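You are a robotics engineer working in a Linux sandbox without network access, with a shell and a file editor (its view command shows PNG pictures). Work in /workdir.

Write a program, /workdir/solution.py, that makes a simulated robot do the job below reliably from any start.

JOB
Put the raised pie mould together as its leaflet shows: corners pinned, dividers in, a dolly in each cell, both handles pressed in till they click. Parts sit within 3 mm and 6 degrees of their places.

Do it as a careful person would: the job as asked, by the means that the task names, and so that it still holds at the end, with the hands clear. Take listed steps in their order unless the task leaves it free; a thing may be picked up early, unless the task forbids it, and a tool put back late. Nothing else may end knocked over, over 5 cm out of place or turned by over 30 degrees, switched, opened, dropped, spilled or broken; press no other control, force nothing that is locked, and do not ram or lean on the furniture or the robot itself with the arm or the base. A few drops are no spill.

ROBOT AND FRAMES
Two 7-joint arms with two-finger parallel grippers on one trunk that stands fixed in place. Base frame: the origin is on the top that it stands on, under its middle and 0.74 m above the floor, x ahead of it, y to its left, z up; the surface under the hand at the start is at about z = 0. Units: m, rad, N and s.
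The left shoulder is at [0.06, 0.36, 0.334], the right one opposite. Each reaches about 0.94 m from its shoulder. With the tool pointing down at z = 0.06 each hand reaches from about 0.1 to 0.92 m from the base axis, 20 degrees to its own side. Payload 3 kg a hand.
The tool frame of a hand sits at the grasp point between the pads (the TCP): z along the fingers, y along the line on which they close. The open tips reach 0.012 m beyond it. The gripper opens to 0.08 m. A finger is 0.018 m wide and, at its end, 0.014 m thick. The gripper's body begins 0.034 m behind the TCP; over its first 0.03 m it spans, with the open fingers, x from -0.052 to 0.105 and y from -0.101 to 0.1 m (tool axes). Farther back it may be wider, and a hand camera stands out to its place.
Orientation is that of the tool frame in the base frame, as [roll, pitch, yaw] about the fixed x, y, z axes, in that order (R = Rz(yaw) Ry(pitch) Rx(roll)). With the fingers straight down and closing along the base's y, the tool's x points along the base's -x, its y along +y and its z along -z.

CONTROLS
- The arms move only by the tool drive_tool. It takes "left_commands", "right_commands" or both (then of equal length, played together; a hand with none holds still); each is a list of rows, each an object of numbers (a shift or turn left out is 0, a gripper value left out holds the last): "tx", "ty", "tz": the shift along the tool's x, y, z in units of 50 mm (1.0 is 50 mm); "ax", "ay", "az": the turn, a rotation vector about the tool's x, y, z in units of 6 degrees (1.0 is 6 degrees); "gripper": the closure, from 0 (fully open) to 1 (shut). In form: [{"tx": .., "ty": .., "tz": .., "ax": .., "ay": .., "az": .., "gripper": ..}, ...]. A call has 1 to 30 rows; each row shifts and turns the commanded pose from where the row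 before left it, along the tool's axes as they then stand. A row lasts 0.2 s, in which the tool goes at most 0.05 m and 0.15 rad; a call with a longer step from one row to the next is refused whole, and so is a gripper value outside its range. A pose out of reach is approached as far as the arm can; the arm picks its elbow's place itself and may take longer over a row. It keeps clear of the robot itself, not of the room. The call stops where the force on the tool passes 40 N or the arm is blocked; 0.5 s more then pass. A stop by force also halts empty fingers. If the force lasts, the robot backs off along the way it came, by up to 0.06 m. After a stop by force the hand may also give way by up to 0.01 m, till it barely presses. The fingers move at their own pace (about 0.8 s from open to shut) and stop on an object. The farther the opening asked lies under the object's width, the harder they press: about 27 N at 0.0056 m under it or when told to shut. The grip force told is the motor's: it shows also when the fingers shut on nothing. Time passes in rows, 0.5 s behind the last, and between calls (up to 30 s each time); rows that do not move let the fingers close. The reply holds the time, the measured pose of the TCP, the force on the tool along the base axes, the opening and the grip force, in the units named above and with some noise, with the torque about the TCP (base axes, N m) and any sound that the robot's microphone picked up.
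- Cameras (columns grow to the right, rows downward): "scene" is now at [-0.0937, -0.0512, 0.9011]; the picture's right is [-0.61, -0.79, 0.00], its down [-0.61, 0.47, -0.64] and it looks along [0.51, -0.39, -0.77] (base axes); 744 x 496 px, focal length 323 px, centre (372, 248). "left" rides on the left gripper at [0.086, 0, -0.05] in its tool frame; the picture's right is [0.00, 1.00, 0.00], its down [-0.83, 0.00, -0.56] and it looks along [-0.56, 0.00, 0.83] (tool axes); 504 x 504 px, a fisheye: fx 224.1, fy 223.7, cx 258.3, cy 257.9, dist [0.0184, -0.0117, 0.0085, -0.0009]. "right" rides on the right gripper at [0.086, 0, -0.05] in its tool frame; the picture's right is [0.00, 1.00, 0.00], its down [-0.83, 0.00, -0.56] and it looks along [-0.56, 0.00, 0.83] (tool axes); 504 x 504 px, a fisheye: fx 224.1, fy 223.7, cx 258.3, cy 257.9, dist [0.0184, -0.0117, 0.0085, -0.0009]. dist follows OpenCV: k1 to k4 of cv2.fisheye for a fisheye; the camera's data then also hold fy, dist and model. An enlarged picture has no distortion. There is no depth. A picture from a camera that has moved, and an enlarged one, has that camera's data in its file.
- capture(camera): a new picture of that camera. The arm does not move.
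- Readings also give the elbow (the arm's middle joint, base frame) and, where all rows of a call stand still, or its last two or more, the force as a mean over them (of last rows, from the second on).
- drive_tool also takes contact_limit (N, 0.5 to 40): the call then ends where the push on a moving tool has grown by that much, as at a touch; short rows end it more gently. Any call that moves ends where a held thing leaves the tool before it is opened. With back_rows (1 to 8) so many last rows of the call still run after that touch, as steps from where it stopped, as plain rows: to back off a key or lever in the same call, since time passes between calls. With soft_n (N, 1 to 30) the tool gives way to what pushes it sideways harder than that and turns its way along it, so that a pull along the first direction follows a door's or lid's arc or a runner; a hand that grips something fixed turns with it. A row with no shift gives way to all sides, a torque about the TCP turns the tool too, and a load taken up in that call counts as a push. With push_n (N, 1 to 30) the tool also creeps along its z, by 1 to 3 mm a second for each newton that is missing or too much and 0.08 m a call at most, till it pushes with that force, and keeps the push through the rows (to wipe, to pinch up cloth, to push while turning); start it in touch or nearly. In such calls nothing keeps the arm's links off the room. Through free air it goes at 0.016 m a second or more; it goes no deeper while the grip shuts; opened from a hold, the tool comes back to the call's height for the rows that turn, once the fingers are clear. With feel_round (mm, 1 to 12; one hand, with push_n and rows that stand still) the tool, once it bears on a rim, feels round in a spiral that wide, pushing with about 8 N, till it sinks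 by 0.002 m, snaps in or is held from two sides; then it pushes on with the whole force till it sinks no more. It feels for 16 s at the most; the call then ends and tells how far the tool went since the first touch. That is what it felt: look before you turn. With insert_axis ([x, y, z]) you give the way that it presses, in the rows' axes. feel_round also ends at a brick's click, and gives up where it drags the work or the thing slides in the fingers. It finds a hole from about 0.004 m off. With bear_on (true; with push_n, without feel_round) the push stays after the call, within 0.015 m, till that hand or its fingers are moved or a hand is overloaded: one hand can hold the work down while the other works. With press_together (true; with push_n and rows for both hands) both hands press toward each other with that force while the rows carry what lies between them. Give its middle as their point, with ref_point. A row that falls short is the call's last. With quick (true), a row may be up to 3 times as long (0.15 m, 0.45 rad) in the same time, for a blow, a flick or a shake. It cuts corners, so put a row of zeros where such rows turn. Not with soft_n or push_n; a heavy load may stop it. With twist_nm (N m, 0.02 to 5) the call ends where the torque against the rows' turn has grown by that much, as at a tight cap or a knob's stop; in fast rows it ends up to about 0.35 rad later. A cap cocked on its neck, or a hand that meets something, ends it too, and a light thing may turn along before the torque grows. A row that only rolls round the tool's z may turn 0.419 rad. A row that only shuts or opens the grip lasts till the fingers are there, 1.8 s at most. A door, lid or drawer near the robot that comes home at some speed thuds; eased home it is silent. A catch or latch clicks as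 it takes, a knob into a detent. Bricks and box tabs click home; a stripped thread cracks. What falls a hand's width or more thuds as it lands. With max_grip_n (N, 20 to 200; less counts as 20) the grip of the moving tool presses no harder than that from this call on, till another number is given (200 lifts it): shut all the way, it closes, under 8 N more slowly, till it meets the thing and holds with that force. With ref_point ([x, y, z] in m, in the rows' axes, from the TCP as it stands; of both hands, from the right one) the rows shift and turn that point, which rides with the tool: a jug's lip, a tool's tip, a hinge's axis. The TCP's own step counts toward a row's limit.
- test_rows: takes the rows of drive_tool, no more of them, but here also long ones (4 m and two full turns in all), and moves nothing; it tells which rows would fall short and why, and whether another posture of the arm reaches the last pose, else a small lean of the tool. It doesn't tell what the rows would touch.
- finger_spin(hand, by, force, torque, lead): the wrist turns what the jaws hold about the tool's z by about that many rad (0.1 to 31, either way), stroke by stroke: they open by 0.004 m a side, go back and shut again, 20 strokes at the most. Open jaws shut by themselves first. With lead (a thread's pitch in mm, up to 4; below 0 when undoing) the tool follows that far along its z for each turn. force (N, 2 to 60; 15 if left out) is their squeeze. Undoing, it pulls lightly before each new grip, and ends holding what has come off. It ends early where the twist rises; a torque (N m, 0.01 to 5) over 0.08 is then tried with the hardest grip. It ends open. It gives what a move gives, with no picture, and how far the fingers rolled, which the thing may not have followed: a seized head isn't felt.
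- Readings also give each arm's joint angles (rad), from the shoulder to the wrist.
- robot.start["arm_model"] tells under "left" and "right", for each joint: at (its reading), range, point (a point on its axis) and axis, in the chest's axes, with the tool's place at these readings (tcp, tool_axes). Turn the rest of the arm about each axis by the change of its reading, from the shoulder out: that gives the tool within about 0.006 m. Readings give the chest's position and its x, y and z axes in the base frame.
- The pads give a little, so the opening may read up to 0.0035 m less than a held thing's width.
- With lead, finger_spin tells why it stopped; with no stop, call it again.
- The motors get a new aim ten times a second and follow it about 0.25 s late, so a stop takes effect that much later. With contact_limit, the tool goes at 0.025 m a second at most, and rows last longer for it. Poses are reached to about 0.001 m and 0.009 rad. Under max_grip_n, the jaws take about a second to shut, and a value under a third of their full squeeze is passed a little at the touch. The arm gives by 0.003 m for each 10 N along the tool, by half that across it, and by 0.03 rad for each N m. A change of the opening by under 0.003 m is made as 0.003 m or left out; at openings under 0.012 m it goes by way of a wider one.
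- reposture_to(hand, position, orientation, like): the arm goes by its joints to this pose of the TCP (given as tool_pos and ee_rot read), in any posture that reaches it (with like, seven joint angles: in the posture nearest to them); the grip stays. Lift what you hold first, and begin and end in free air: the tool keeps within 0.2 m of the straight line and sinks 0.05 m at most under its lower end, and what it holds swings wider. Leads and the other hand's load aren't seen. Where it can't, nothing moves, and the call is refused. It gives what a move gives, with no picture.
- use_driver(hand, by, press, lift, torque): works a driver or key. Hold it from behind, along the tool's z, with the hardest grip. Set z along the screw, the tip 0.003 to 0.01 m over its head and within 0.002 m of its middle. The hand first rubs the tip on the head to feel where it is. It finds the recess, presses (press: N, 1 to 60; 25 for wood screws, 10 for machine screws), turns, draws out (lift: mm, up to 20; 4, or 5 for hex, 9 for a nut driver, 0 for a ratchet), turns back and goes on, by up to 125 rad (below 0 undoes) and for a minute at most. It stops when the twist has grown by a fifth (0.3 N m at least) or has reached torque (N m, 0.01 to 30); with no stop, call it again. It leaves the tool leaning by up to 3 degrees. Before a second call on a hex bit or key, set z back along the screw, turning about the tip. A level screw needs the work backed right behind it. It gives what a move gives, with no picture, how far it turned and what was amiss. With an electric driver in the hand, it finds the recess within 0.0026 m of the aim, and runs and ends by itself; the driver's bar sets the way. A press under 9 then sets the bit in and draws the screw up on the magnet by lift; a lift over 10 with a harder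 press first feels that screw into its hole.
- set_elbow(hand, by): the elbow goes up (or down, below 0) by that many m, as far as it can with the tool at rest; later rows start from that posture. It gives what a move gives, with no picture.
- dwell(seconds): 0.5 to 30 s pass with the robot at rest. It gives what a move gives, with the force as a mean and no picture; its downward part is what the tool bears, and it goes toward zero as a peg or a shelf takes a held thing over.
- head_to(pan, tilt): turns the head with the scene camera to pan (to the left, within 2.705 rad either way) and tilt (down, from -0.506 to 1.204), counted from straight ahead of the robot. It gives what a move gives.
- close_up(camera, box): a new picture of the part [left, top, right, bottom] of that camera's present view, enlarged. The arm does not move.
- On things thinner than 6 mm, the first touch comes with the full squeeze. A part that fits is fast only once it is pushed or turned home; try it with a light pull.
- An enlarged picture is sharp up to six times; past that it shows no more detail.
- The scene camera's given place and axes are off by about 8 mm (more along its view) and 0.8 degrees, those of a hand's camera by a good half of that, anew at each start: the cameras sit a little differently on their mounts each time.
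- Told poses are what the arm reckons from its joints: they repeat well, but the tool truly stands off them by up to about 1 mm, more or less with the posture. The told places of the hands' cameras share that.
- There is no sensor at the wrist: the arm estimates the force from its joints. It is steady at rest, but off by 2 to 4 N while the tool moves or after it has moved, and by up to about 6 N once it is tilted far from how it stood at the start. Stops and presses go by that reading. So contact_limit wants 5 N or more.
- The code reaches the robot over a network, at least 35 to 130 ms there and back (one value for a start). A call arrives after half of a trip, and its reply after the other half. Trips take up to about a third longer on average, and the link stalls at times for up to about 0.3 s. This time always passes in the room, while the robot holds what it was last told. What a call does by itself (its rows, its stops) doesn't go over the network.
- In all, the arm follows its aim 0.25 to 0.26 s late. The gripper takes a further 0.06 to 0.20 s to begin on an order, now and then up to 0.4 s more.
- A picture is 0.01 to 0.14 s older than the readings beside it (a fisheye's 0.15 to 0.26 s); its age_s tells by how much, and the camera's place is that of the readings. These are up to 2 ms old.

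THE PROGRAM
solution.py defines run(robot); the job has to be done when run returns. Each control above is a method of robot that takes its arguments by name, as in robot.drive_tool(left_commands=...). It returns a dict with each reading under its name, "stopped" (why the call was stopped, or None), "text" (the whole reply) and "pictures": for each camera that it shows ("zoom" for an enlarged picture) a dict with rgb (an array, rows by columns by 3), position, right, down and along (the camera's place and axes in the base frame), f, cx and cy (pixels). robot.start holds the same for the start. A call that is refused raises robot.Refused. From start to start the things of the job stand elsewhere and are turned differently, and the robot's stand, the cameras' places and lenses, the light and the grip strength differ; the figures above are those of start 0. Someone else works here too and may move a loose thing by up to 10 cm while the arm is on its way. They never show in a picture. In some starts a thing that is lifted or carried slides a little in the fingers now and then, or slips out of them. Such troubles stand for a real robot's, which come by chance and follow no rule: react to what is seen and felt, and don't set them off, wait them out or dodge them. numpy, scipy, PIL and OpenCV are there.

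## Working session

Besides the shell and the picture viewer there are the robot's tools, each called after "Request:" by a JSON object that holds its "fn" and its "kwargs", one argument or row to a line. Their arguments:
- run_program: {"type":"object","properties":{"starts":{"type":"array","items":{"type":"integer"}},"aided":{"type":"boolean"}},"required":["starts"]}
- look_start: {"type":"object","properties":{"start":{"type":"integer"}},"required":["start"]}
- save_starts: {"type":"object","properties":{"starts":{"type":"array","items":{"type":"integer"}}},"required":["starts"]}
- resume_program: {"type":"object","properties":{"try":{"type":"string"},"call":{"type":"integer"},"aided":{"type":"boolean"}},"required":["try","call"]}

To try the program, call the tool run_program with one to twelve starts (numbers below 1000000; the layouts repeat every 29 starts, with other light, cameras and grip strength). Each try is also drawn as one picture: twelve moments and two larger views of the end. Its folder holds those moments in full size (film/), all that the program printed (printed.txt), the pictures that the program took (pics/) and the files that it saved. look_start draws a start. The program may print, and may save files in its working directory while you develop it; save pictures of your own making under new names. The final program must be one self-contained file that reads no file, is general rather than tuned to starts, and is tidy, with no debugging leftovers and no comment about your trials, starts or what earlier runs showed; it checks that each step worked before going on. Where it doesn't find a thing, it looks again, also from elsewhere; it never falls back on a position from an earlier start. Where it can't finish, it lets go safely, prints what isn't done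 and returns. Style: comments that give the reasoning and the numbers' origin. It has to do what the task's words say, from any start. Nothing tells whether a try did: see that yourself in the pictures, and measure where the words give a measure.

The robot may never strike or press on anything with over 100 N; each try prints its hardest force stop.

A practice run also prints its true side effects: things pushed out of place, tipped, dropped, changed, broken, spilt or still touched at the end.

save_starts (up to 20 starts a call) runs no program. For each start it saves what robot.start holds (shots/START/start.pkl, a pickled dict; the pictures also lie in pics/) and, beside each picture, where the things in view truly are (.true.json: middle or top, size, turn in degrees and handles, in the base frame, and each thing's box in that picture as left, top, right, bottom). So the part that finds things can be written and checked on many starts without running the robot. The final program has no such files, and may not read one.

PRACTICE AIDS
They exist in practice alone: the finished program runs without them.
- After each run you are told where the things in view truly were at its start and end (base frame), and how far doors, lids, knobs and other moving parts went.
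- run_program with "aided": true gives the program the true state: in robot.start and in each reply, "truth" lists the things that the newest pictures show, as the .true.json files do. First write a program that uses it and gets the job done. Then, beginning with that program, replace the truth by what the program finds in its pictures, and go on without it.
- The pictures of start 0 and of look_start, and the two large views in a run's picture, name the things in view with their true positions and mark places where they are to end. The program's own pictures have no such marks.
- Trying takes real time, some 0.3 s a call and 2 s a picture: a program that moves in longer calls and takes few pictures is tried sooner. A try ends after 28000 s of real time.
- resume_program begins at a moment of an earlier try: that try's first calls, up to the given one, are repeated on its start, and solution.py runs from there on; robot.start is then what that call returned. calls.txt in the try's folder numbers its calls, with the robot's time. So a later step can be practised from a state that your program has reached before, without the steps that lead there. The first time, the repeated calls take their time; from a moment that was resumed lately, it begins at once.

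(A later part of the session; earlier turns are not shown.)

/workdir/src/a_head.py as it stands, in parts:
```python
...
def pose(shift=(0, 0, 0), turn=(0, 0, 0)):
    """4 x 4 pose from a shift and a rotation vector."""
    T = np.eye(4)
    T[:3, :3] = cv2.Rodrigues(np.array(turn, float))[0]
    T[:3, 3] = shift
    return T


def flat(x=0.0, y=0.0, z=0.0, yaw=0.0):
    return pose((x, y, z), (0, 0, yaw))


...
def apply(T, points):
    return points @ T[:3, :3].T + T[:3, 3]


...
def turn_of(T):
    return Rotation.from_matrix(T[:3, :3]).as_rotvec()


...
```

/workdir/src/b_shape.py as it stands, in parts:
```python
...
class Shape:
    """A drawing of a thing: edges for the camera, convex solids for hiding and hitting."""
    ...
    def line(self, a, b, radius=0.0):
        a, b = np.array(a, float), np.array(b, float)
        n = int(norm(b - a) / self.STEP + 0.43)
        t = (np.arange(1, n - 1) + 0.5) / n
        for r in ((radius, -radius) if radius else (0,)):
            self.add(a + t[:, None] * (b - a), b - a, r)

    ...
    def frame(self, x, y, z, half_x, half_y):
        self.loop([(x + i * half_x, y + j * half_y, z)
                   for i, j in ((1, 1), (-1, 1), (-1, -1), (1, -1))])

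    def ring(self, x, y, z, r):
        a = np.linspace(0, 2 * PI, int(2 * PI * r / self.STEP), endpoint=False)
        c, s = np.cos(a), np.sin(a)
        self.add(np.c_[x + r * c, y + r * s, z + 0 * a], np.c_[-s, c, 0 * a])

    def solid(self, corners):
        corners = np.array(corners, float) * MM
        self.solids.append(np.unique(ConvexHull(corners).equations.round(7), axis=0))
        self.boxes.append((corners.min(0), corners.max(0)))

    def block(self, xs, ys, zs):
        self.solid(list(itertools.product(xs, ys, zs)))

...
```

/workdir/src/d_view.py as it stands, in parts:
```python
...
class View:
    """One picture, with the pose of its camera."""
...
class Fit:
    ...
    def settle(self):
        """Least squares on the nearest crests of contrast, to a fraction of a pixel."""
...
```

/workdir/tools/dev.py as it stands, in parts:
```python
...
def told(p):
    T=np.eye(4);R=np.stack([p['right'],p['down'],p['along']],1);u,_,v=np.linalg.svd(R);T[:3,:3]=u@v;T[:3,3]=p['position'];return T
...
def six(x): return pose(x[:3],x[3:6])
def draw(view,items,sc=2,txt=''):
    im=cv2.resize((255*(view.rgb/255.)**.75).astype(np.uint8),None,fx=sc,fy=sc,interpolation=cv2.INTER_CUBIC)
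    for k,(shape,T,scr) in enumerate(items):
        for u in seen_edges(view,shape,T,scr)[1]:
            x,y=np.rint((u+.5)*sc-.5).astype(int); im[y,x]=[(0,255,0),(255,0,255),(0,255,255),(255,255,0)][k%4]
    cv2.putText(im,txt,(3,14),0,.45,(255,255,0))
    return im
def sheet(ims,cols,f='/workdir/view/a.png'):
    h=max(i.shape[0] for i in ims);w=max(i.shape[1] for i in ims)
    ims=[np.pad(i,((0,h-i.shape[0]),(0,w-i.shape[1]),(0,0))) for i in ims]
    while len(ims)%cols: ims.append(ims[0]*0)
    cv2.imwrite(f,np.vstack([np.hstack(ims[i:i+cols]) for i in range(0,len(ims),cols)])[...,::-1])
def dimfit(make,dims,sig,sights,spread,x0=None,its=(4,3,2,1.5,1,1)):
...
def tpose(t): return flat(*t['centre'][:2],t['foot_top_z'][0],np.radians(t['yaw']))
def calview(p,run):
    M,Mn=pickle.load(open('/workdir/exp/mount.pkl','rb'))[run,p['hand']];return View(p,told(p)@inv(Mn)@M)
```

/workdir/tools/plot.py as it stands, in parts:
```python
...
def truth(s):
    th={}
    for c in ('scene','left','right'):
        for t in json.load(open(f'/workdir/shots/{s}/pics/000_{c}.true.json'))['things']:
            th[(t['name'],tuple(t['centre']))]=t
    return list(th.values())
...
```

View /workdir/view/a.png

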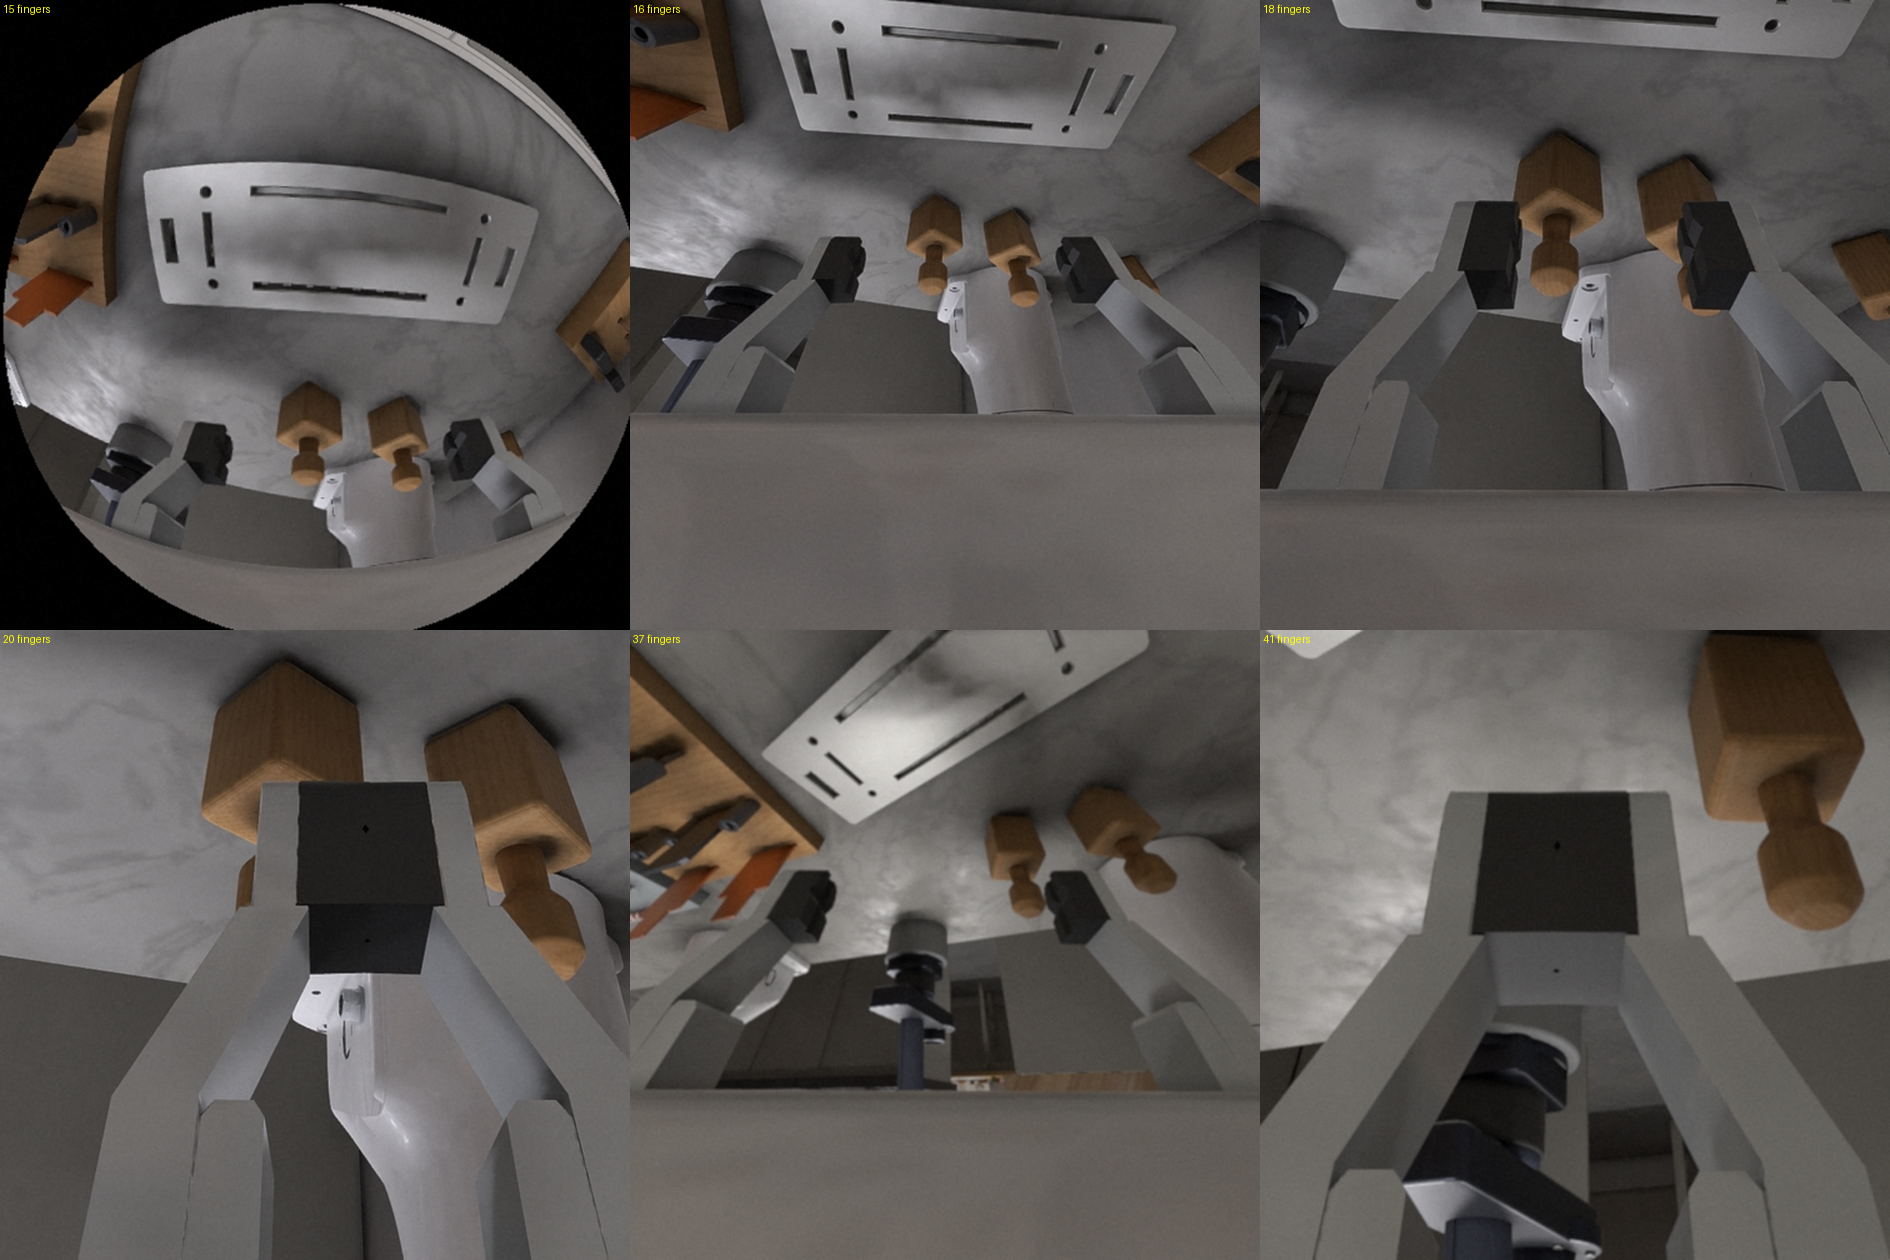

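```bash
cd /workdir && cat > exp/m5.py <<'E'
exec(open('/workdir/tools/dev.py').read())
import inspect
MT=pickle.load(open('exp/mount.pkl','rb'))
S5=pickle.load(open('runs/005_start5/shots.pkl','rb'));S22=pickle.load(open('runs/007_start22/shots.pkl','rb'))
def finger(x=8.8,y0=1.,y1=8.5,y2=12.5,z0=-8.,z1=10.,y3=13.5,y4=25.,z2=-30.,y5=7.,y6=17.,x2=10.):
    s=Shape();s.block((-x,x),(y0,y2),(z0,z1))
    s.solid([(i*a,y,z) for i in(-1,1) for a,y,z in((x,y5,z0),(x,y3,z0),(x2,y4,z2),(x2,y6,z2))])
    s.line((x,y0,z1),(x,y2,z1));s.line((x,y0,z0),(x,y1,z0));s.line((-x,y0,z0),(-x,y5,z0))
    for y in(y1,y2): s.line((x,y,z0),(x,y,z1))
    s.line((x,y3,z0),(x2,y4,z2));s.line((x,y5,z0),(x2,y6,z2));s.line((-x,y5,z0),(-x2,y6,z2));s.line((x,y5,z0),(-x,y5,z0))
    return s
d={k:v.default for k,v in inspect.signature(finger).parameters.items()};ims=[]
for P,M in(([S5[i] for i in(27,29,31,35,37)],MT['004_start5','right'][0]),([S22[i] for i in(16,18,20)],MT['007_start22','left'][0])):
    def pl(p,k): return lambda x:inv(M)@flat(x[0],x[1])@flat(yaw=k*PI)@flat(y=p['read'][p['hand']+'_finger_gap']/2)
    V=[View(p,None) for p in P]
    d,x=dimfit(finger,d,{k:1.5 for k in d if k!='y0'},[(v,pl(p,k),[]) for v,p in zip(V,P) for k in(0,1)],[.001,.001],its=(8,8,6,6,5,5,4,4,3,3,2,2,1.5,1,1));print(x*1000)
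    ims+=[draw(v,[(finger(**d),pl(p,k)(x),[]) for k in(0,1)],1.25) for v,p in list(zip(V,P))[:3]]
sheet(ims,3)
E
python3 exp/m5.py
```

```text
support 0.53 rms 0.52 x=8.40(0.04) y1=9.67(0.03) y2=14.55(0.04) z0=-7.54(0.05) z1=10.44(0.07) y3=13.79(0.12) y4=21.01(0.54) z2=-29.73(1.28) y5=6.94(0.03) y6=17.20(0.60) x2=14.66(0.51)
[-0.299 -0.104]
support 0.54 rms 0.63 x=8.46(0.04) y1=8.14(0.04) y2=12.93(0.04) z0=-6.89(0.04) z1=7.82(0.07) y3=13.98(0.07) y4=24.59(0.61) z2=-28.72(1.24) y5=6.84(0.02) y6=16.24(0.53) x2=13.21(0.28)
[ 2.718 -0.686]
```

View /workdir/view/a.png

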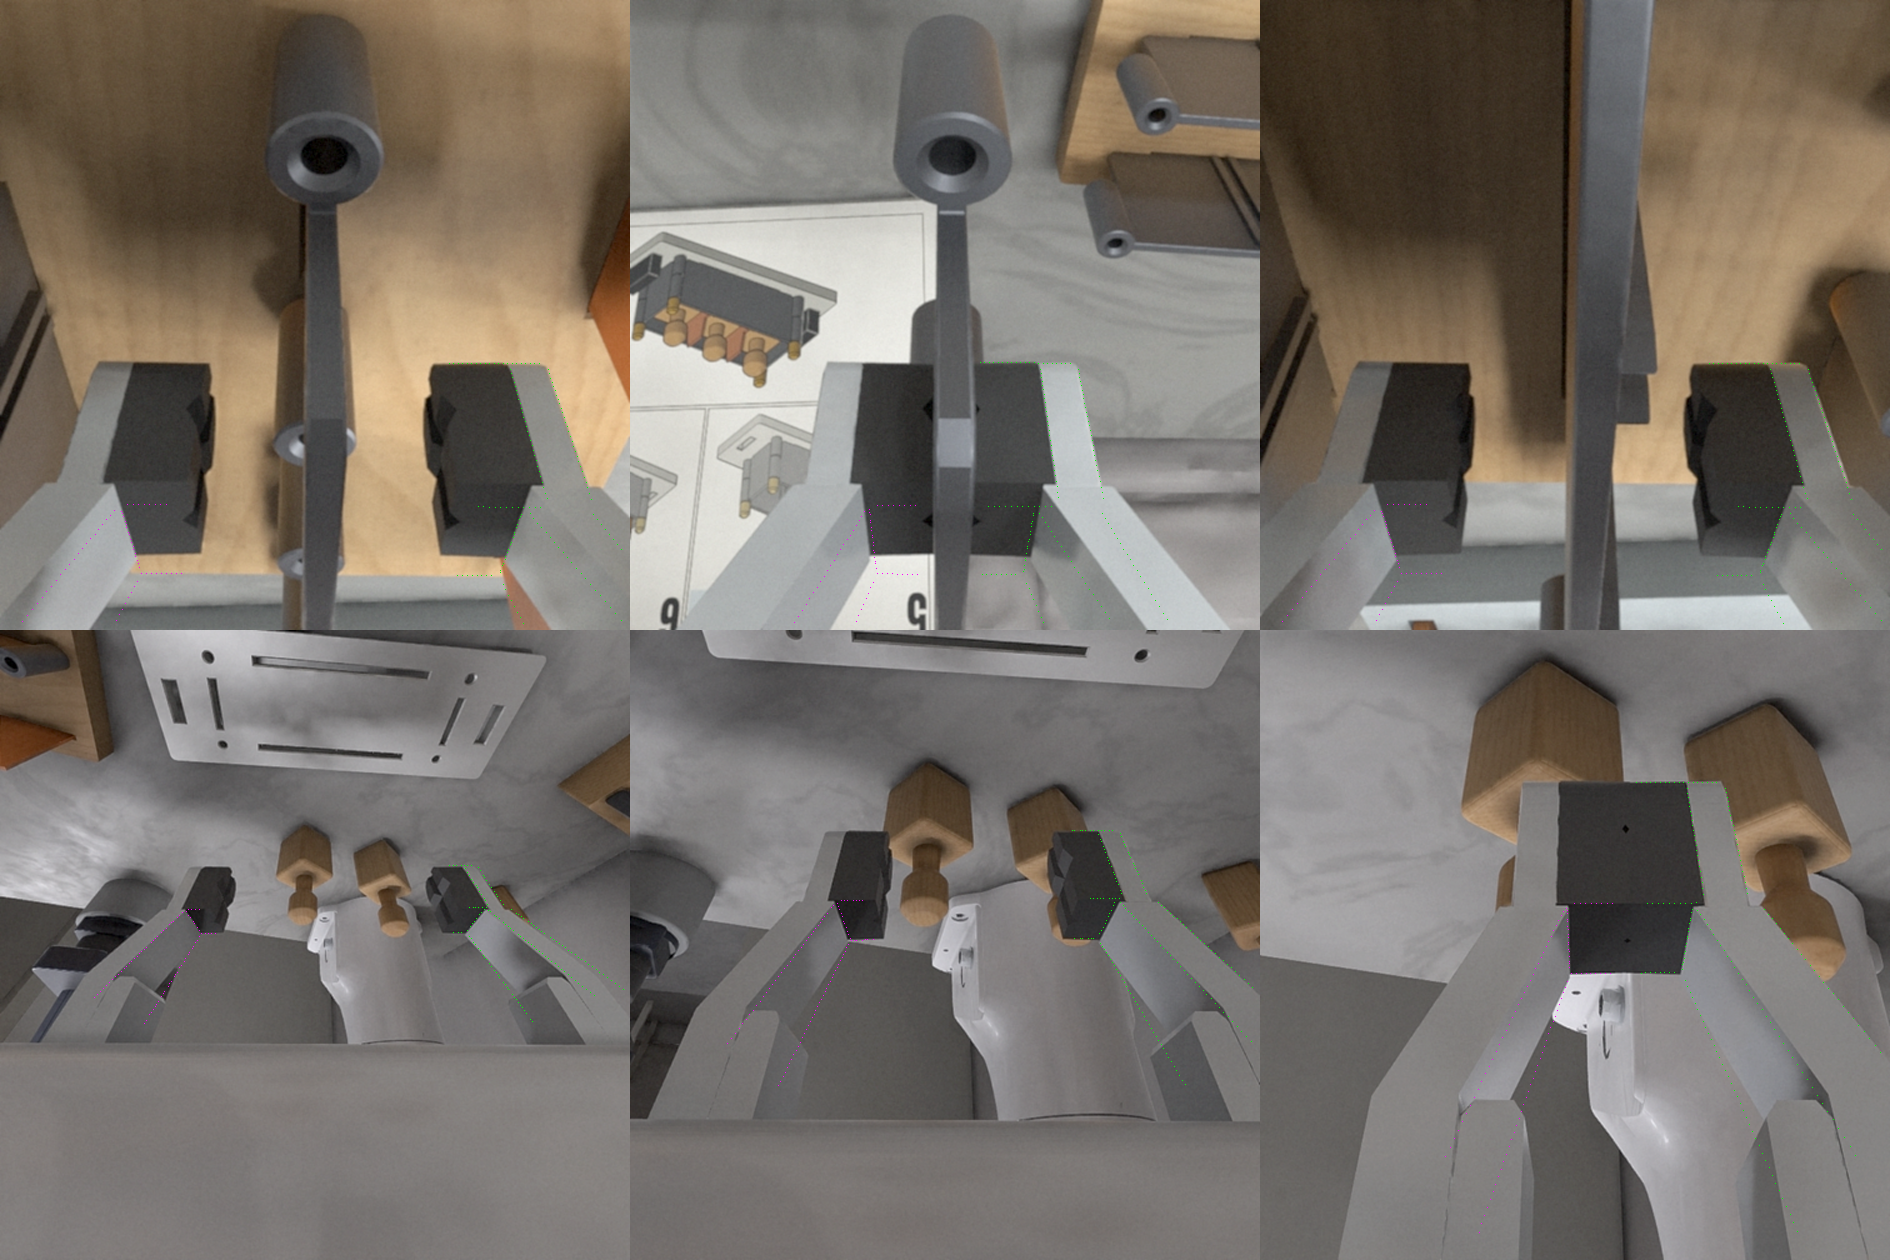

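```bash
cd /workdir && cat exp/m1.py | head -30; cat > exp/m5.py <<'E'
exec(open('/workdir/tools/dev.py').read())
import inspect
MT=pickle.load(open('exp/mount.pkl','rb'));M0=pose((.086,0,-.05),(0,-0.5968,0))@flat(yaw=PI/2)
S4=pickle.load(open('runs/004_start5/shots.pkl','rb'));S5=pickle.load(open('runs/005_start5/shots.pkl','rb'));S22=pickle.load(open('runs/007_start22/shots.pkl','rb'))
B=Shape();B.block((-135,135),(-49,49),(0,13.9))
for k in(-1,1):
    B.line((-130,k*49.85,14),(130,k*49.85,14));B.line((k*135.7,-44,14),(k*135.7,44,14));B.frame(0,k*32,14,61.3,3.3);B.frame(k*90,0,14,3.3,19.3);B.frame(k*120,0,14,5.3,16.3)
    for j in(-1,1):B.ring(k*90,j*32,14,4.1)
def finger(x=8.8,y0=1.,y1=9.5,y2=14.3,z0=-5.5,z1=10.5,y3=15.5,y4=26.,z2=-24.,y5=7.8,y6=18.,x2=10.):
    s=Shape();s.block((-x,x),(y0,y2),(z0,z1))
    s.solid([(i*a,y,z) for i in(-1,1) for a,y,z in((x,y5,z0),(x,y3,z0),(x2,y4,z2),(x2,y6,z2))])
    s.line((x,y0,z1),(x,y2,z1));s.line((x,y0,z0),(x,y1,z0));s.line((-x,y0,z0),(-x,y5,z0))
    for y in(y1,y2): s.line((x,y,z0),(x,y,z1))
    s.line((x,y3,z0),(x2,y4,z2));s.line((x,y5,z0),(x2,y6,z2));s.line((x,y5,z0),(-x,y5,z0))
    return s
d={k:v.default for k,v in inspect.signature(finger).parameters.items()};ims=[]
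for P,Q,key,st in(([S5[i] for i in(27,29,31,35,37)],[p for p in S4 if p['tag']=='baseend'][::2],('004_start5','right'),5),([S22[i] for i in(16,18,20)],[p for p in S22[:15] if p['tag']=='baseend'],('007_start22','left'),22),([S22[i] for i in(37,39,41)],[p for p in S22[21:36] if p['tag']=='baseend'],('007_start22','right'),22)):
    M,Mn=MT[key];H=[tpose(t) for t in truth(st) if t['name']=='mould base'][0]
    def pl(p,k): return lambda x:inv(M0@six(x))@flat(yaw=k*PI)@flat(y=p['read'][p['hand']+'_finger_gap']/2)
    def pb(p): return lambda x:inv(told(p)@inv(Mn)@M0@six(x))@H@flat(*x[6:10])
    V=[View(p,None) for p in P];W=[View(p,None) for p in Q]
    fs=[(v,finger(**d),pl(p,k),[]) for v,p in zip(V,P) for k in(0,1)];bs=[(v,B,pb(p),[]) for v,p in zip(W,Q)]
    sp=[.004]*3+[.01]*3+[.001,.001,.0002,.01]
    for n,s in(('fing',fs),('base',bs),('both',fs+bs)):
        f=Fit(s,sp);print(key,n,f.x*1000,'%.2f'%f.support)
        if n=='base': xb=f.x
    d2,x=dimfit(finger,d,{k:1 for k in d if k not in('y0','z2','x2')},[(v,lambda x,p=p,k=k:pl(p,k)(xb+np.r_[x,0,0,0,0]),[]) for v,p in zip(V,P) for k in(0,1)],[.0003,.00001,.00001,.0001,.0001,.001],its=(8,8,6,6,5,5,4,4,3,3,2,2,1.5,1,1));print(x*1000)
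    if st==5:d=d2
    ims+=[draw(v,[(finger(**d2),pl(p,k)(xb+np.r_[x,0,0,0,0]),[]) for k in(0,1)],1.25) for v,p in list(zip(V,P))[:3]]
sheet(ims,3)
E
python3 exp/m5.py
```

```text
exec(open('/workdir/tools/dev.py').read())
def base(L=136,W=50,px=90,py=32,hr=4.1,ll=61.3,sl=19.3,sw=3.3,hx=120.5,hl=16.3,hw=5.3):
    s=Shape()
    for i in(-1,1):
        s.line((-L+6,i*W,0),(L-6,i*W,0));s.line((i*L,-W+6,0),(i*L,W-6,0))
        s.frame(0,i*py,0,ll,sw);s.frame(i*px,0,0,sw,sl);s.frame(i*hx,0,0,hw,hl)
        for j in(-1,1): s.ring(i*px,j*py,0,hr)
    return s
out={}
for run,h,B in(('004_start5','right',flat(.33,-.205,.014,-PI/2)),('007_start22','right',flat(.363,-.169,.014,np.radians(-75))),('007_start22','left',flat(.363,-.169,.014,np.radians(-75)))):
    S=[p for p in pickle.load(open(f'runs/{run}/shots.pkl','rb')) if p['tag']=='baseend' and p['hand']==h]
    G=[S[i:i+2] for i in range(0,len(S),2)];sh=base();X=[];sights=[]
    for k,g in enumerate(G):
        V=[View(p,told(p)) for p in g];C=V[0].camera
        f=Fit([(v,sh,lambda x:inv(C@six(x))@B,[]) for v in V],[.003]*3+[.007]*3);X.append(f.x)
        sights+=[(v,lambda x,C=C,k=k:inv(C@six(x[6*k:]))@B,[]) for v in V]
    d=dict(L=136,W=50,px=90,py=32,hr=4.1,ll=61.3,sl=19.3,sw=3.3,hx=120.5,hl=16.3,hw=5.3)
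    d,x=dimfit(base,d,{k:1 for k in d if k!='px'},sights,([.01]*3+[.02]*3)*len(G),np.concatenate(X),(2,1.5,1,1))
    print(x.reshape(-1,6)*1000)
    out[run,h]=[(inv(B)@told(g[0])@six(x[6*k:]),told(g[0]),g[0]['read'],B) for k,g in enumerate(G)]
pickle.dump(out,open('exp/pnp.pkl','wb'))
sheet([draw(v,[(base(**d),p(x),[])]) for v,p,_ in sights[:2]],2)
('004_start5', 'right') fing [-2.328  0.729  5.984 31.816  6.602 -3.788  0.     0.     0.     0.   ] 0.70
('004_start5', 'right') base [-1.583 -1.713  6.815  2.158 -2.725 -6.365  0.414 -0.601 -0.059  1.619] 0.84
('004_start5', 'right') both [-1.7   -1.514  6.381  1.848 -2.564 -5.704  0.434 -0.634  0.393  1.454] 0.82
support 0.79 rms 0.53 x=8.89(0.02) y1=9.40(0.02) y2=14.27(0.02) z0=-5.13(0.02) z1=10.29(0.03) y3=15.51(0.05) y4=26.55(0.08) y5=8.15(0.01) y6=18.06(0.06)
[-0.015  0.003  0.002 -0.012  0.013  2.919]
('007_start22', 'left') fing [ 1.389  1.841  3.195 -4.615  3.061 13.204  0.     0.     0.     0.   ] 0.44
('007_start22', 'left') base [-5.28  -3.266  7.396  6.204 -6.319  2.874 -0.225 -0.043  0.083  7.043] 0.90
('007_start22', 'left') both [-4.995 -3.327  7.712  6.66  -6.905  1.482 -0.222  0.026 -0.27   7.415] 0.80
support 0.62 rms 0.55 x=8.86(0.05) y1=8.25(0.04) y2=13.21(0.04) z0=-5.44(0.03) z1=9.85(0.05) y3=14.20(0.08) y4=26.59(0.14) y5=6.95(0.02) y6=17.22(0.04)
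[-0.195  0.002  0.001 -0.009 -0.008  2.32 ]
('007_start22', 'right') fing [-6.352  6.384  0.892  7.546  0.537 -8.845  0.     0.     0.     0.   ] 0.43
('007_start22', 'right') base [-0.217 -0.445  6.616  1.69  -4.48  -3.486 -1.148  0.35   0.012  4.664] 0.29
('007_start22', 'right') both [ 0.392 -2.307  7.136 -4.011 -4.417 -9.488 -0.575  0.396  0.118 10.721] 0.31
support 0.40 rms 0.65 x=8.42(0.05) y1=8.10(0.06) y2=14.96(0.05) z0=-4.26(0.03) z1=11.89(0.08) y3=11.74(0.15) y4=23.26(0.11) y5=6.59(0.03) y6=19.48(0.06)
[-0.554 -0.001 -0.001  0.002 -0.002 -0.992]
```

```bash
cd /workdir && cat > exp/m6.py <<'E'
src=open('/workdir/exp/m5.py').read();exec(src[:src.index('for P,Q')])
d.update(x=8.9,y1=9.4,y2=14.3,z0=-5.2,z1=10.2,y3=15.5,y4=26.6,y5=8.15,y6=18.1)
class V2(View):
    k=1
    def pixels(s,P): return View.pixels(s,P*[V2.k,V2.k,1])
for P,Q,key,st in(([S5[i] for i in(27,29,31,35,37)],[p for p in S4 if p['tag']=='baseend'][::2],('004_start5','right'),5),([S22[i] for i in(16,18)],[p for p in S22[:15] if p['tag']=='baseend'],('007_start22','left'),22),([S22[i] for i in(37,39)],[p for p in S22[21:36] if p['tag']=='baseend'],('007_start22','right'),22)):
    M,Mn=MT[key];H=[tpose(t) for t in truth(st) if t['name']=='mould base'][0]
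    print('told',(inv(M0)@Mn)[:3,3]*1000,turn_of(inv(M0)@Mn)*1000)
    def pl(p,k): return lambda x:inv(M0@six(x))@flat(yaw=k*PI)@flat(y=p['read'][p['hand']+'_finger_gap']/2)
    def pb(p): return lambda x:inv(told(p)@inv(Mn)@M0@six(x))@H@flat(*x[6:10])
    V=[V2(p,None) for p in P];W=[V2(p,None) for p in Q]
    fs=[(v,finger(**d),pl(p,k),[]) for v,p in zip(V,P) for k in(0,1)];bs=[(v,B,pb(p),[]) for v,p in zip(W,Q)]
    sp=[.005,.005,.01]+[.01]*3+[.001,.001,.0002,.01];V2.k=1
    for n,s in(('fing',fs),('base',bs),('both',fs+bs)):
        f=Fit(s,sp);print(key,n,f.x*1000,'%.2f'%f.support)
    for i in range(0,10,2):
        g=Fit(bs[i:i+2],sp[:6]+[1e-5]*4);print('   ',g.x*1000,'%.2f'%g.support)
    x=f.x.copy()
    for k in(1.002,1.004,1.006,1.,.998,.996,.994):
        V2.k=k
        if k==1:f.x=x
        for _ in range(4):f.settle()
        print(k,'%.3f %.3f'%(f.support,np.sqrt((f.weight*f.miss**2).sum()/f.weight.sum())),f.x*1000)
E
python3 exp/m6.py
```

```text
told [ 0.817 -0.564  0.197] [ 0.618 -0.732  1.06 ]
('004_start5', 'right') fing [-1.315 -1.643  6.768  2.443 -4.515 -0.69   0.     0.     0.     0.   ] 0.79
('004_start5', 'right') base [-1.58  -1.723  6.846  2.148 -2.805 -6.223  0.399 -0.599 -0.074  1.376] 0.84
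('004_start5', 'right') both [-1.708 -1.9    6.881  1.664 -2.509 -5.727  0.427 -0.636 -0.22   1.48 ] 0.82
    [-0.925 -2.107  6.414 -4.223 -2.696 -6.64   0.     0.     0.    -0.   ] 0.91
    [-1.041 -2.207  6.546 -3.991 -4.461 -6.958  0.008 -0.003 -0.     0.   ] 0.86
    [-2.475 -0.574  8.074 10.137 -2.107 -6.27   0.    -0.     0.     0.   ] 0.90
    [-2.414 -1.322  6.956  7.604 -1.557 -4.993  0.001 -0.005  0.     0.   ] 0.83
    [  0.072  -1.178   8.505   5.376 -10.098  -9.494   0.016  -0.023  -0.     -0.001] 0.79
1.002 0.834 0.460 [-1.711 -1.786  6.507  1.585 -2.577 -5.61   0.409 -0.612 -0.05   0.949]
1.004 0.832 0.462 [-1.731 -1.875  6.273  1.194 -2.561 -5.506  0.401 -0.618 -0.121  0.927]
1.006 0.829 0.457 [-1.735 -2.014  5.959  0.44  -2.83  -5.012  0.399 -0.657 -0.158  0.689]
1.0 0.830 0.465 [-1.696 -1.673  6.742  2.171 -2.51  -5.864  0.436 -0.622  0.003  1.551]
0.998 0.824 0.474 [-1.706 -1.605  6.965  2.397 -2.338 -6.132  0.45  -0.634  0.079  2.074]
0.996 0.812 0.484 [-1.692 -1.49   7.211  2.781 -2.268 -6.356  0.446 -0.668  0.18   2.776]
0.994 0.803 0.491 [-1.677 -1.408  7.447  3.045 -2.305 -6.367  0.438 -0.683  0.272  2.919]
told [-0.592  0.843  0.435] [ 0.159 -0.385  0.663]
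('007_start22', 'left') fing [-5.576 -2.745  7.181 15.789 -5.085  3.972  0.     0.     0.     0.   ] 0.82
('007_start22', 'left') base [-5.278 -3.272  7.407  6.211 -6.32   2.856 -0.226 -0.043  0.07   7.058] 0.90
('007_start22', 'left') both [-5.392 -3.376  7.585  6.291 -5.995  3.368 -0.226 -0.046 -0.127  6.792] 0.89
    [ -3.77   -1.008   7.899  15.314 -17.971   4.329  -0.      0.      0.      0.   ] 0.77
    [-5.473 -3.654  7.381  5.412 -9.806  8.71  -0.     0.     0.     0.   ] 0.93
    [ -4.664  -3.223   7.314   7.115 -11.687   7.92   -0.     -0.      0.      0.   ] 0.87
    [-5.044 -3.533  7.438  4.954 -9.016  9.454  0.     0.     0.     0.   ] 0.91
    [-5.188 -3.353  7.574  6.944 -8.514  9.95   0.    -0.     0.     0.   ] 0.94
1.002 0.887 0.376 [-5.319 -3.472  7.296  5.845 -6.48   3.756 -0.234 -0.049 -0.169  6.231]
1.004 0.881 0.391 [-5.239 -3.578  7.002  5.334 -6.99   4.131 -0.241 -0.051 -0.205  5.659]
1.006 0.872 0.411 [-5.174 -3.689  6.707  4.813 -7.449  4.592 -0.246 -0.054 -0.241  5.042]
1.0 0.889 0.370 [-5.391 -3.379  7.59   6.292 -5.989  3.341 -0.226 -0.046 -0.134  6.814]
0.998 0.889 0.372 [-5.451 -3.286  7.874  6.71  -5.544  2.92  -0.217 -0.043 -0.089  7.378]
0.996 0.883 0.383 [-5.519 -3.176  8.147  7.162 -5.05   2.467 -0.207 -0.04  -0.026  8.014]
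0.994 0.874 0.402 [-5.576 -3.066  8.403  7.562 -4.593  1.998 -0.196 -0.037  0.051  8.647]
told [ 0.823 -0.78   0.258] [-0.691 -0.124  0.134]
('007_start22', 'right') fing [ 1.525 -1.384 15.244 10.677  2.766 -4.879  0.     0.     0.     0.   ] 0.79
('007_start22', 'right') base [ 1.988 -2.014 16.282 -1.773  0.535 -6.24  -0.219  0.333  0.051 10.305] 0.87
('007_start22', 'right') both [ 1.911 -1.968 16.225 -1.755  0.751 -5.823 -0.217  0.334  0.121 10.077] 0.87
    [ 1.487 -2.084 16.128 -3.342 -3.21   3.269  0.    -0.     0.     0.   ] 0.90
    [ 1.586 -2.982 15.959 -4.015 -3.921  3.065  0.    -0.     0.     0.   ] 0.85
    [ 3.178 -2.54  16.052 -2.786 -7.402  1.636  0.     0.     0.     0.   ] 0.89
    [ 1.725 -2.145 16.309 -3.26  -3.163  3.574 -0.    -0.     0.     0.   ] 0.90
    [ 2.864 -1.585 16.555 -1.23  -5.733  2.995 -0.     0.     0.     0.   ] 0.93
1.002 0.865 0.395 [ 1.974 -2.079 15.979 -2.238  0.204 -5.302 -0.223  0.334  0.069  9.374]
1.004 0.859 0.411 [ 2.042 -2.226 15.746 -2.835 -0.369 -4.78  -0.228  0.332 -0.008  8.648]
1.006 0.850 0.431 [ 2.119 -2.339 15.453 -3.448 -0.985 -4.265 -0.233  0.329 -0.017  7.888]
1.0 0.867 0.392 [ 1.913 -1.963 16.222 -1.745  0.737 -5.836 -0.216  0.334  0.124 10.092]
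0.998 0.865 0.395 [ 1.858 -1.842 16.462 -1.226  1.274 -6.391 -0.213  0.333  0.186 10.832]
0.996 0.861 0.404 [ 1.793 -1.722 16.693 -0.73   1.832 -6.903 -0.208  0.33   0.254 11.498]
0.994 0.854 0.419 [ 1.742 -1.604 16.933 -0.241  2.379 -7.498 -0.203  0.33   0.316 12.266]
```

```bash
cd /workdir && cat > exp/m7.py <<'E'
exec(open('/workdir/tools/dev.py').read())
from collections import defaultdict
for s in range(29):
    T=truth(s);g=lambda n:[t for t in T if t['name']==n]
    L=g('long mould wall');o=''
    if len(L)==2:
        F=flat(*np.mean([t['centre'][:2] for t in L],0),0,np.radians(L[0]['yaw']))
        o=' '.join('%s(%.0f,%.0f,%.0f)'%(t['name'][0],*(apply(inv(F),np.array(t['centre']))[:2]*1000),t['yaw']-L[0]['yaw']) for n in('long mould wall','short mould wall','copper divider') for t in g(n))
    P=g('corner pin')
    if len(P)==4:
        F=flat(*np.mean([t['centre'][:2] for t in P],0),0,np.radians(P[0]['yaw']))
        o+=' | %d '%P[0]['yaw']+' '.join('%s(%.0f,%.0f)'%(t['name'][0],*(apply(inv(F),np.array(t['centre']))[:2]*1000)) for n in('corner pin','mould handle') for t in g(n))
    print(s,len(T),L[0]['yaw'] if L else '',o)
S=pickle.load(open('runs/005_start5/shots.pkl','rb'));V={i:calview(p,'004_start5') for i,p in enumerate(S) if p['hand']=='right'}
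T=truth(5);g=lambda n:[t for t in T if t['name']==n];ims=[]
def board(hx,hy,z):
    s=Shape();s.block((-hx,hx),(-hy,hy),(0,z))
    for h in(0,z):
        for k in(-1,1): s.line((4-hx,k*hy,h),(hx-4,k*hy,h));s.line((k*hx,4-hy,h),(k*hx,hy-4,h))
    return s
for n,y,d,I in(('long mould wall',-60,dict(hx=90,hy=120,z=18),(11,13,15,17,19,21,23,25)),('corner pin',-21,dict(hx=65,hy=65,z=32),(0,3,6))):
    H=flat(*np.mean([t['centre'][:2] for t in g(n)],0),0,np.radians(g(n)[0]['yaw']))@flat(y=y*MM)
    ims+=[draw(V[i],[(board(**d),inv(V[i].camera)@H,[])],1.25) for i in I[:3]]
sheet(ims,3)
E
python3 exp/m7.py | cut -c1-210
```

```text
0 16 -85.0 l(0,-30,0) l(-0,30,0) s(-55,-91,0) s(56,-89,0) c(-55,-150,0) c(57,-150,0) | -127 c(-21,-23) c(22,-23) c(-22,24) c(21,23) m(-41,-68) m(41,-67)
1 16 -84.0 l(-0,-30,0) l(0,30,0) s(-56,-90,0) s(56,-90,0) c(-56,-150,0) c(57,-150,0) | -97 c(-21,-22) c(22,-24) c(-22,24) c(21,22) m(-41,-68) m(41,-68)
2 16 -85.0 l(-0,-30,0) l(0,30,0) s(-57,-89,0) s(56,-90,0) c(-57,-150,0) c(56,-150,0) | -97 c(-21,-23) c(22,-24) c(-23,24) c(22,23) m(-41,-68) m(41,-68)
3 16 -95.0 l(0,-30,0) l(-0,30,0) s(-56,-90,0) s(57,-89,0) c(-56,-150,0) c(57,-150,0) | -104 c(-21,-22) c(22,-24) c(-22,24) c(21,22) m(-41,-67) m(41,-68)
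4 16 -80.0 l(0,-30,0) l(-0,30,0) s(-56,-90,0) s(56,-90,0) c(-55,-150,0) c(56,-150,0) | -92 c(-21,-23) c(23,-23) c(-22,23) c(21,23) m(-41,-67) m(41,-68)
5 16 -94.0 l(-0,-30,0) l(0,30,0) s(-57,-90,0) s(55,-91,0) c(-57,-150,0) c(54,-150,0) | -97 c(-21,-23) c(22,-23) c(-22,23) c(21,23) m(-40,-67) m(42,-67)
6 16 -76.0 l(0,-30,0) l(-0,30,0) s(-56,-90,0) s(57,-89,0) c(-55,-150,0) c(57,-149,0) | -80 c(-21,-23) c(22,-24) c(-23,24) c(22,23) m(-41,-67) m(41,-68)
7 16 -91.0 l(0,-30,0) l(-0,30,0) s(-56,-90,0) s(56,-90,0) c(-56,-150,0) c(56,-150,0) | -85 c(-21,-23) c(22,-23) c(-22,24) c(22,23) m(-40,-67) m(41,-67)
8 16 -77.0 l(0,-30,0) l(-0,30,0) s(-56,-90,0) s(56,-90,0) c(-56,-150,0) c(56,-150,0) | -78 c(-21,-23) c(22,-24) c(-22,24) c(21,23) m(-42,-67) m(41,-68)
9 16 -97.0 l(0,-30,0) l(-0,30,0) s(-56,-90,0) s(56,-89,0) c(-56,-150,0) c(56,-150,0) | -89 c(-21,-23) c(22,-23) c(-22,23) c(22,23) m(-42,-67) m(40,-68)
10 16 -90.0 l(-0,-30,0) l(0,30,0) s(-56,-90,0) s(56,-90,0) c(-57,-150,0) c(55,-150,0) | -105 c(-21,-23) c(22,-24) c(-22,24) c(21,23) m(-40,-68) m(41,-67)
11 16 -81.0 l(0,-30,0) l(-0,30,0) s(-55,-90,0) s(57,-89,0) c(-55,-150,0) c(57,-149,0) | -82 c(-21,-23) c(22,-24) c(-22,24) c(21,23) m(-41,-67) m(41,-68)
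12 16 -93.0 l(-0,-30,0) l(0,30,0) s(-56,-89,0) s(56,-90,0) c(-56,-149,0) c(56,-149,0) | -91 c(-21,-23) c(22,-24) c(-22,23) c(21,23) m(-41,-68) m(41,-68)
13 16 -87.0 l(-0,-30,0) l(0,30,0) s(-55,-90,0) s(57,-90,0) c(-55,-150,0) c(57,-150,0) | -126 c(-21,-22) c(22,-23) c(-22,24) c(22,22) m(-40,-67) m(41,-67)
14 16 -82.0 l(0,-30,0) l(-0,30,0) s(-56,-90,0) s(57,-90,0) c(-55,-151,0) c(57,-149,0) | -97 c(-21,-23) c(22,-23) c(-22,23) c(21,23) m(-41,-68) m(41,-68)
15 16 -88.0 l(-0,-30,0) l(0,30,0) s(-56,-90,0) s(56,-90,0) c(-55,-150,0) c(57,-150,0) | -89 c(-21,-23) c(22,-23) c(-22,23) c(22,23) m(-40,-67) m(42,-68)
16 16 -95.0 l(0,-30,0) l(-0,30,0) s(-56,-90,0) s(56,-90,0) c(-57,-150,0) c(56,-151,0) | -110 c(-21,-23) c(22,-24) c(-22,24) c(22,23) m(-41,-67) m(41,-68)
17 16 -94.0 l(0,-30,0) l(-0,30,0) s(-56,-90,0) s(56,-89,0) c(-55,-150,0) c(57,-149,0) | -77 c(-21,-23) c(22,-23) c(-22,24) c(22,23) m(-41,-68) m(41,-68)
18 16 -121.0 l(-0,-30,0) l(0,30,0) s(-55,-90,0) s(56,-89,0) c(-55,-150,0) c(58,-149,0) | -101 c(-22,-22) c(22,-24) c(-22,23) c(22,23) m(-40,-68) m(41,-67)
19 16 -97.0 l(-0,-30,0) l(0,30,0) s(-56,-90,0) s(55,-90,0) c(-56,-150,0) c(56,-150,0) | -79 c(-22,-23) c(22,-24) c(-22,24) c(22,23) m(-42,-68) m(40,-67)
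20 16 -100.0 l(-0,-30,0) l(0,30,0) s(-57,-90,0) s(56,-90,0) c(-56,-150,0) c(55,-150,0) | -103 c(-22,-22) c(22,-24) c(-22,24) c(22,22) m(-41,-67) m(41,-67)
21 16 -83.0 l(0,-30,0) l(-0,30,0) s(-55,-91,0) s(57,-90,0) c(-55,-150,0) c(57,-149,0) | -89 c(-21,-23) c(22,-23) c(-22,23) c(22,23) m(-41,-67) m(41,-67)
22 16 -90.0 l(0,-30,0) l(0,30,0) s(-56,-90,0) s(56,-89,0) c(-55,-150,0) c(57,-149,0) | -99 c(-22,-23) c(22,-24) c(-22,24) c(22,23) m(-41,-67) m(41,-68)
23 16 -88.0 l(0,-30,0) l(-0,30,0) s(-56,-91,0) s(56,-90,0) c(-55,-151,0) c(57,-150,0) | -81 c(-21,-22) c(22,-24) c(-22,24) c(21,22) m(-41,-67) m(40,-68)
24 16 -106.0 l(0,-30,0) l(-0,30,0) s(-55,-90,0) s(57,-90,0) c(-56,-150,0) c(57,-150,0) | -84 c(-21,-23) c(22,-24) c(-22,24) c(21,23) m(-41,-68) m(42,-67)
25 16 -110.0 l(-0,-30,0) l(0,30,0) s(-57,-89,0) s(56,-90,0) c(-57,-149,0) c(55,-150,0) | -83 c(-21,-23) c(22,-23) c(-22,23) c(21,23) m(-41,-68) m(41,-67)
26 16 -85.0 l(0,-30,0) l(-0,30,0) s(-56,-90,0) s(56,-89,0) c(-55,-151,0) c(56,-149,0) | -108 c(-22,-23) c(22,-23) c(-22,23) c(22,23) m(-42,-67) m(40,-68)
27 16 -93.0 l(0,-30,0) l(-0,30,0) s(-56,-90,0) s(55,-90,0) c(-57,-150,0) c(55,-150,0) | -95 c(-21,-22) c(21,-24) c(-22,24) c(21,22) m(-41,-67) m(40,-67)
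28 16 -90.0 l(0,-30,0) l(0,30,0) s(-56,-91,0) s(56,-90,0) c(-55,-151,0) c(57,-150,0) | -73 c(-21,-23) c(22,-24) c(-22,24) c(21,23) m(-41,-68) m(41,-68)
```

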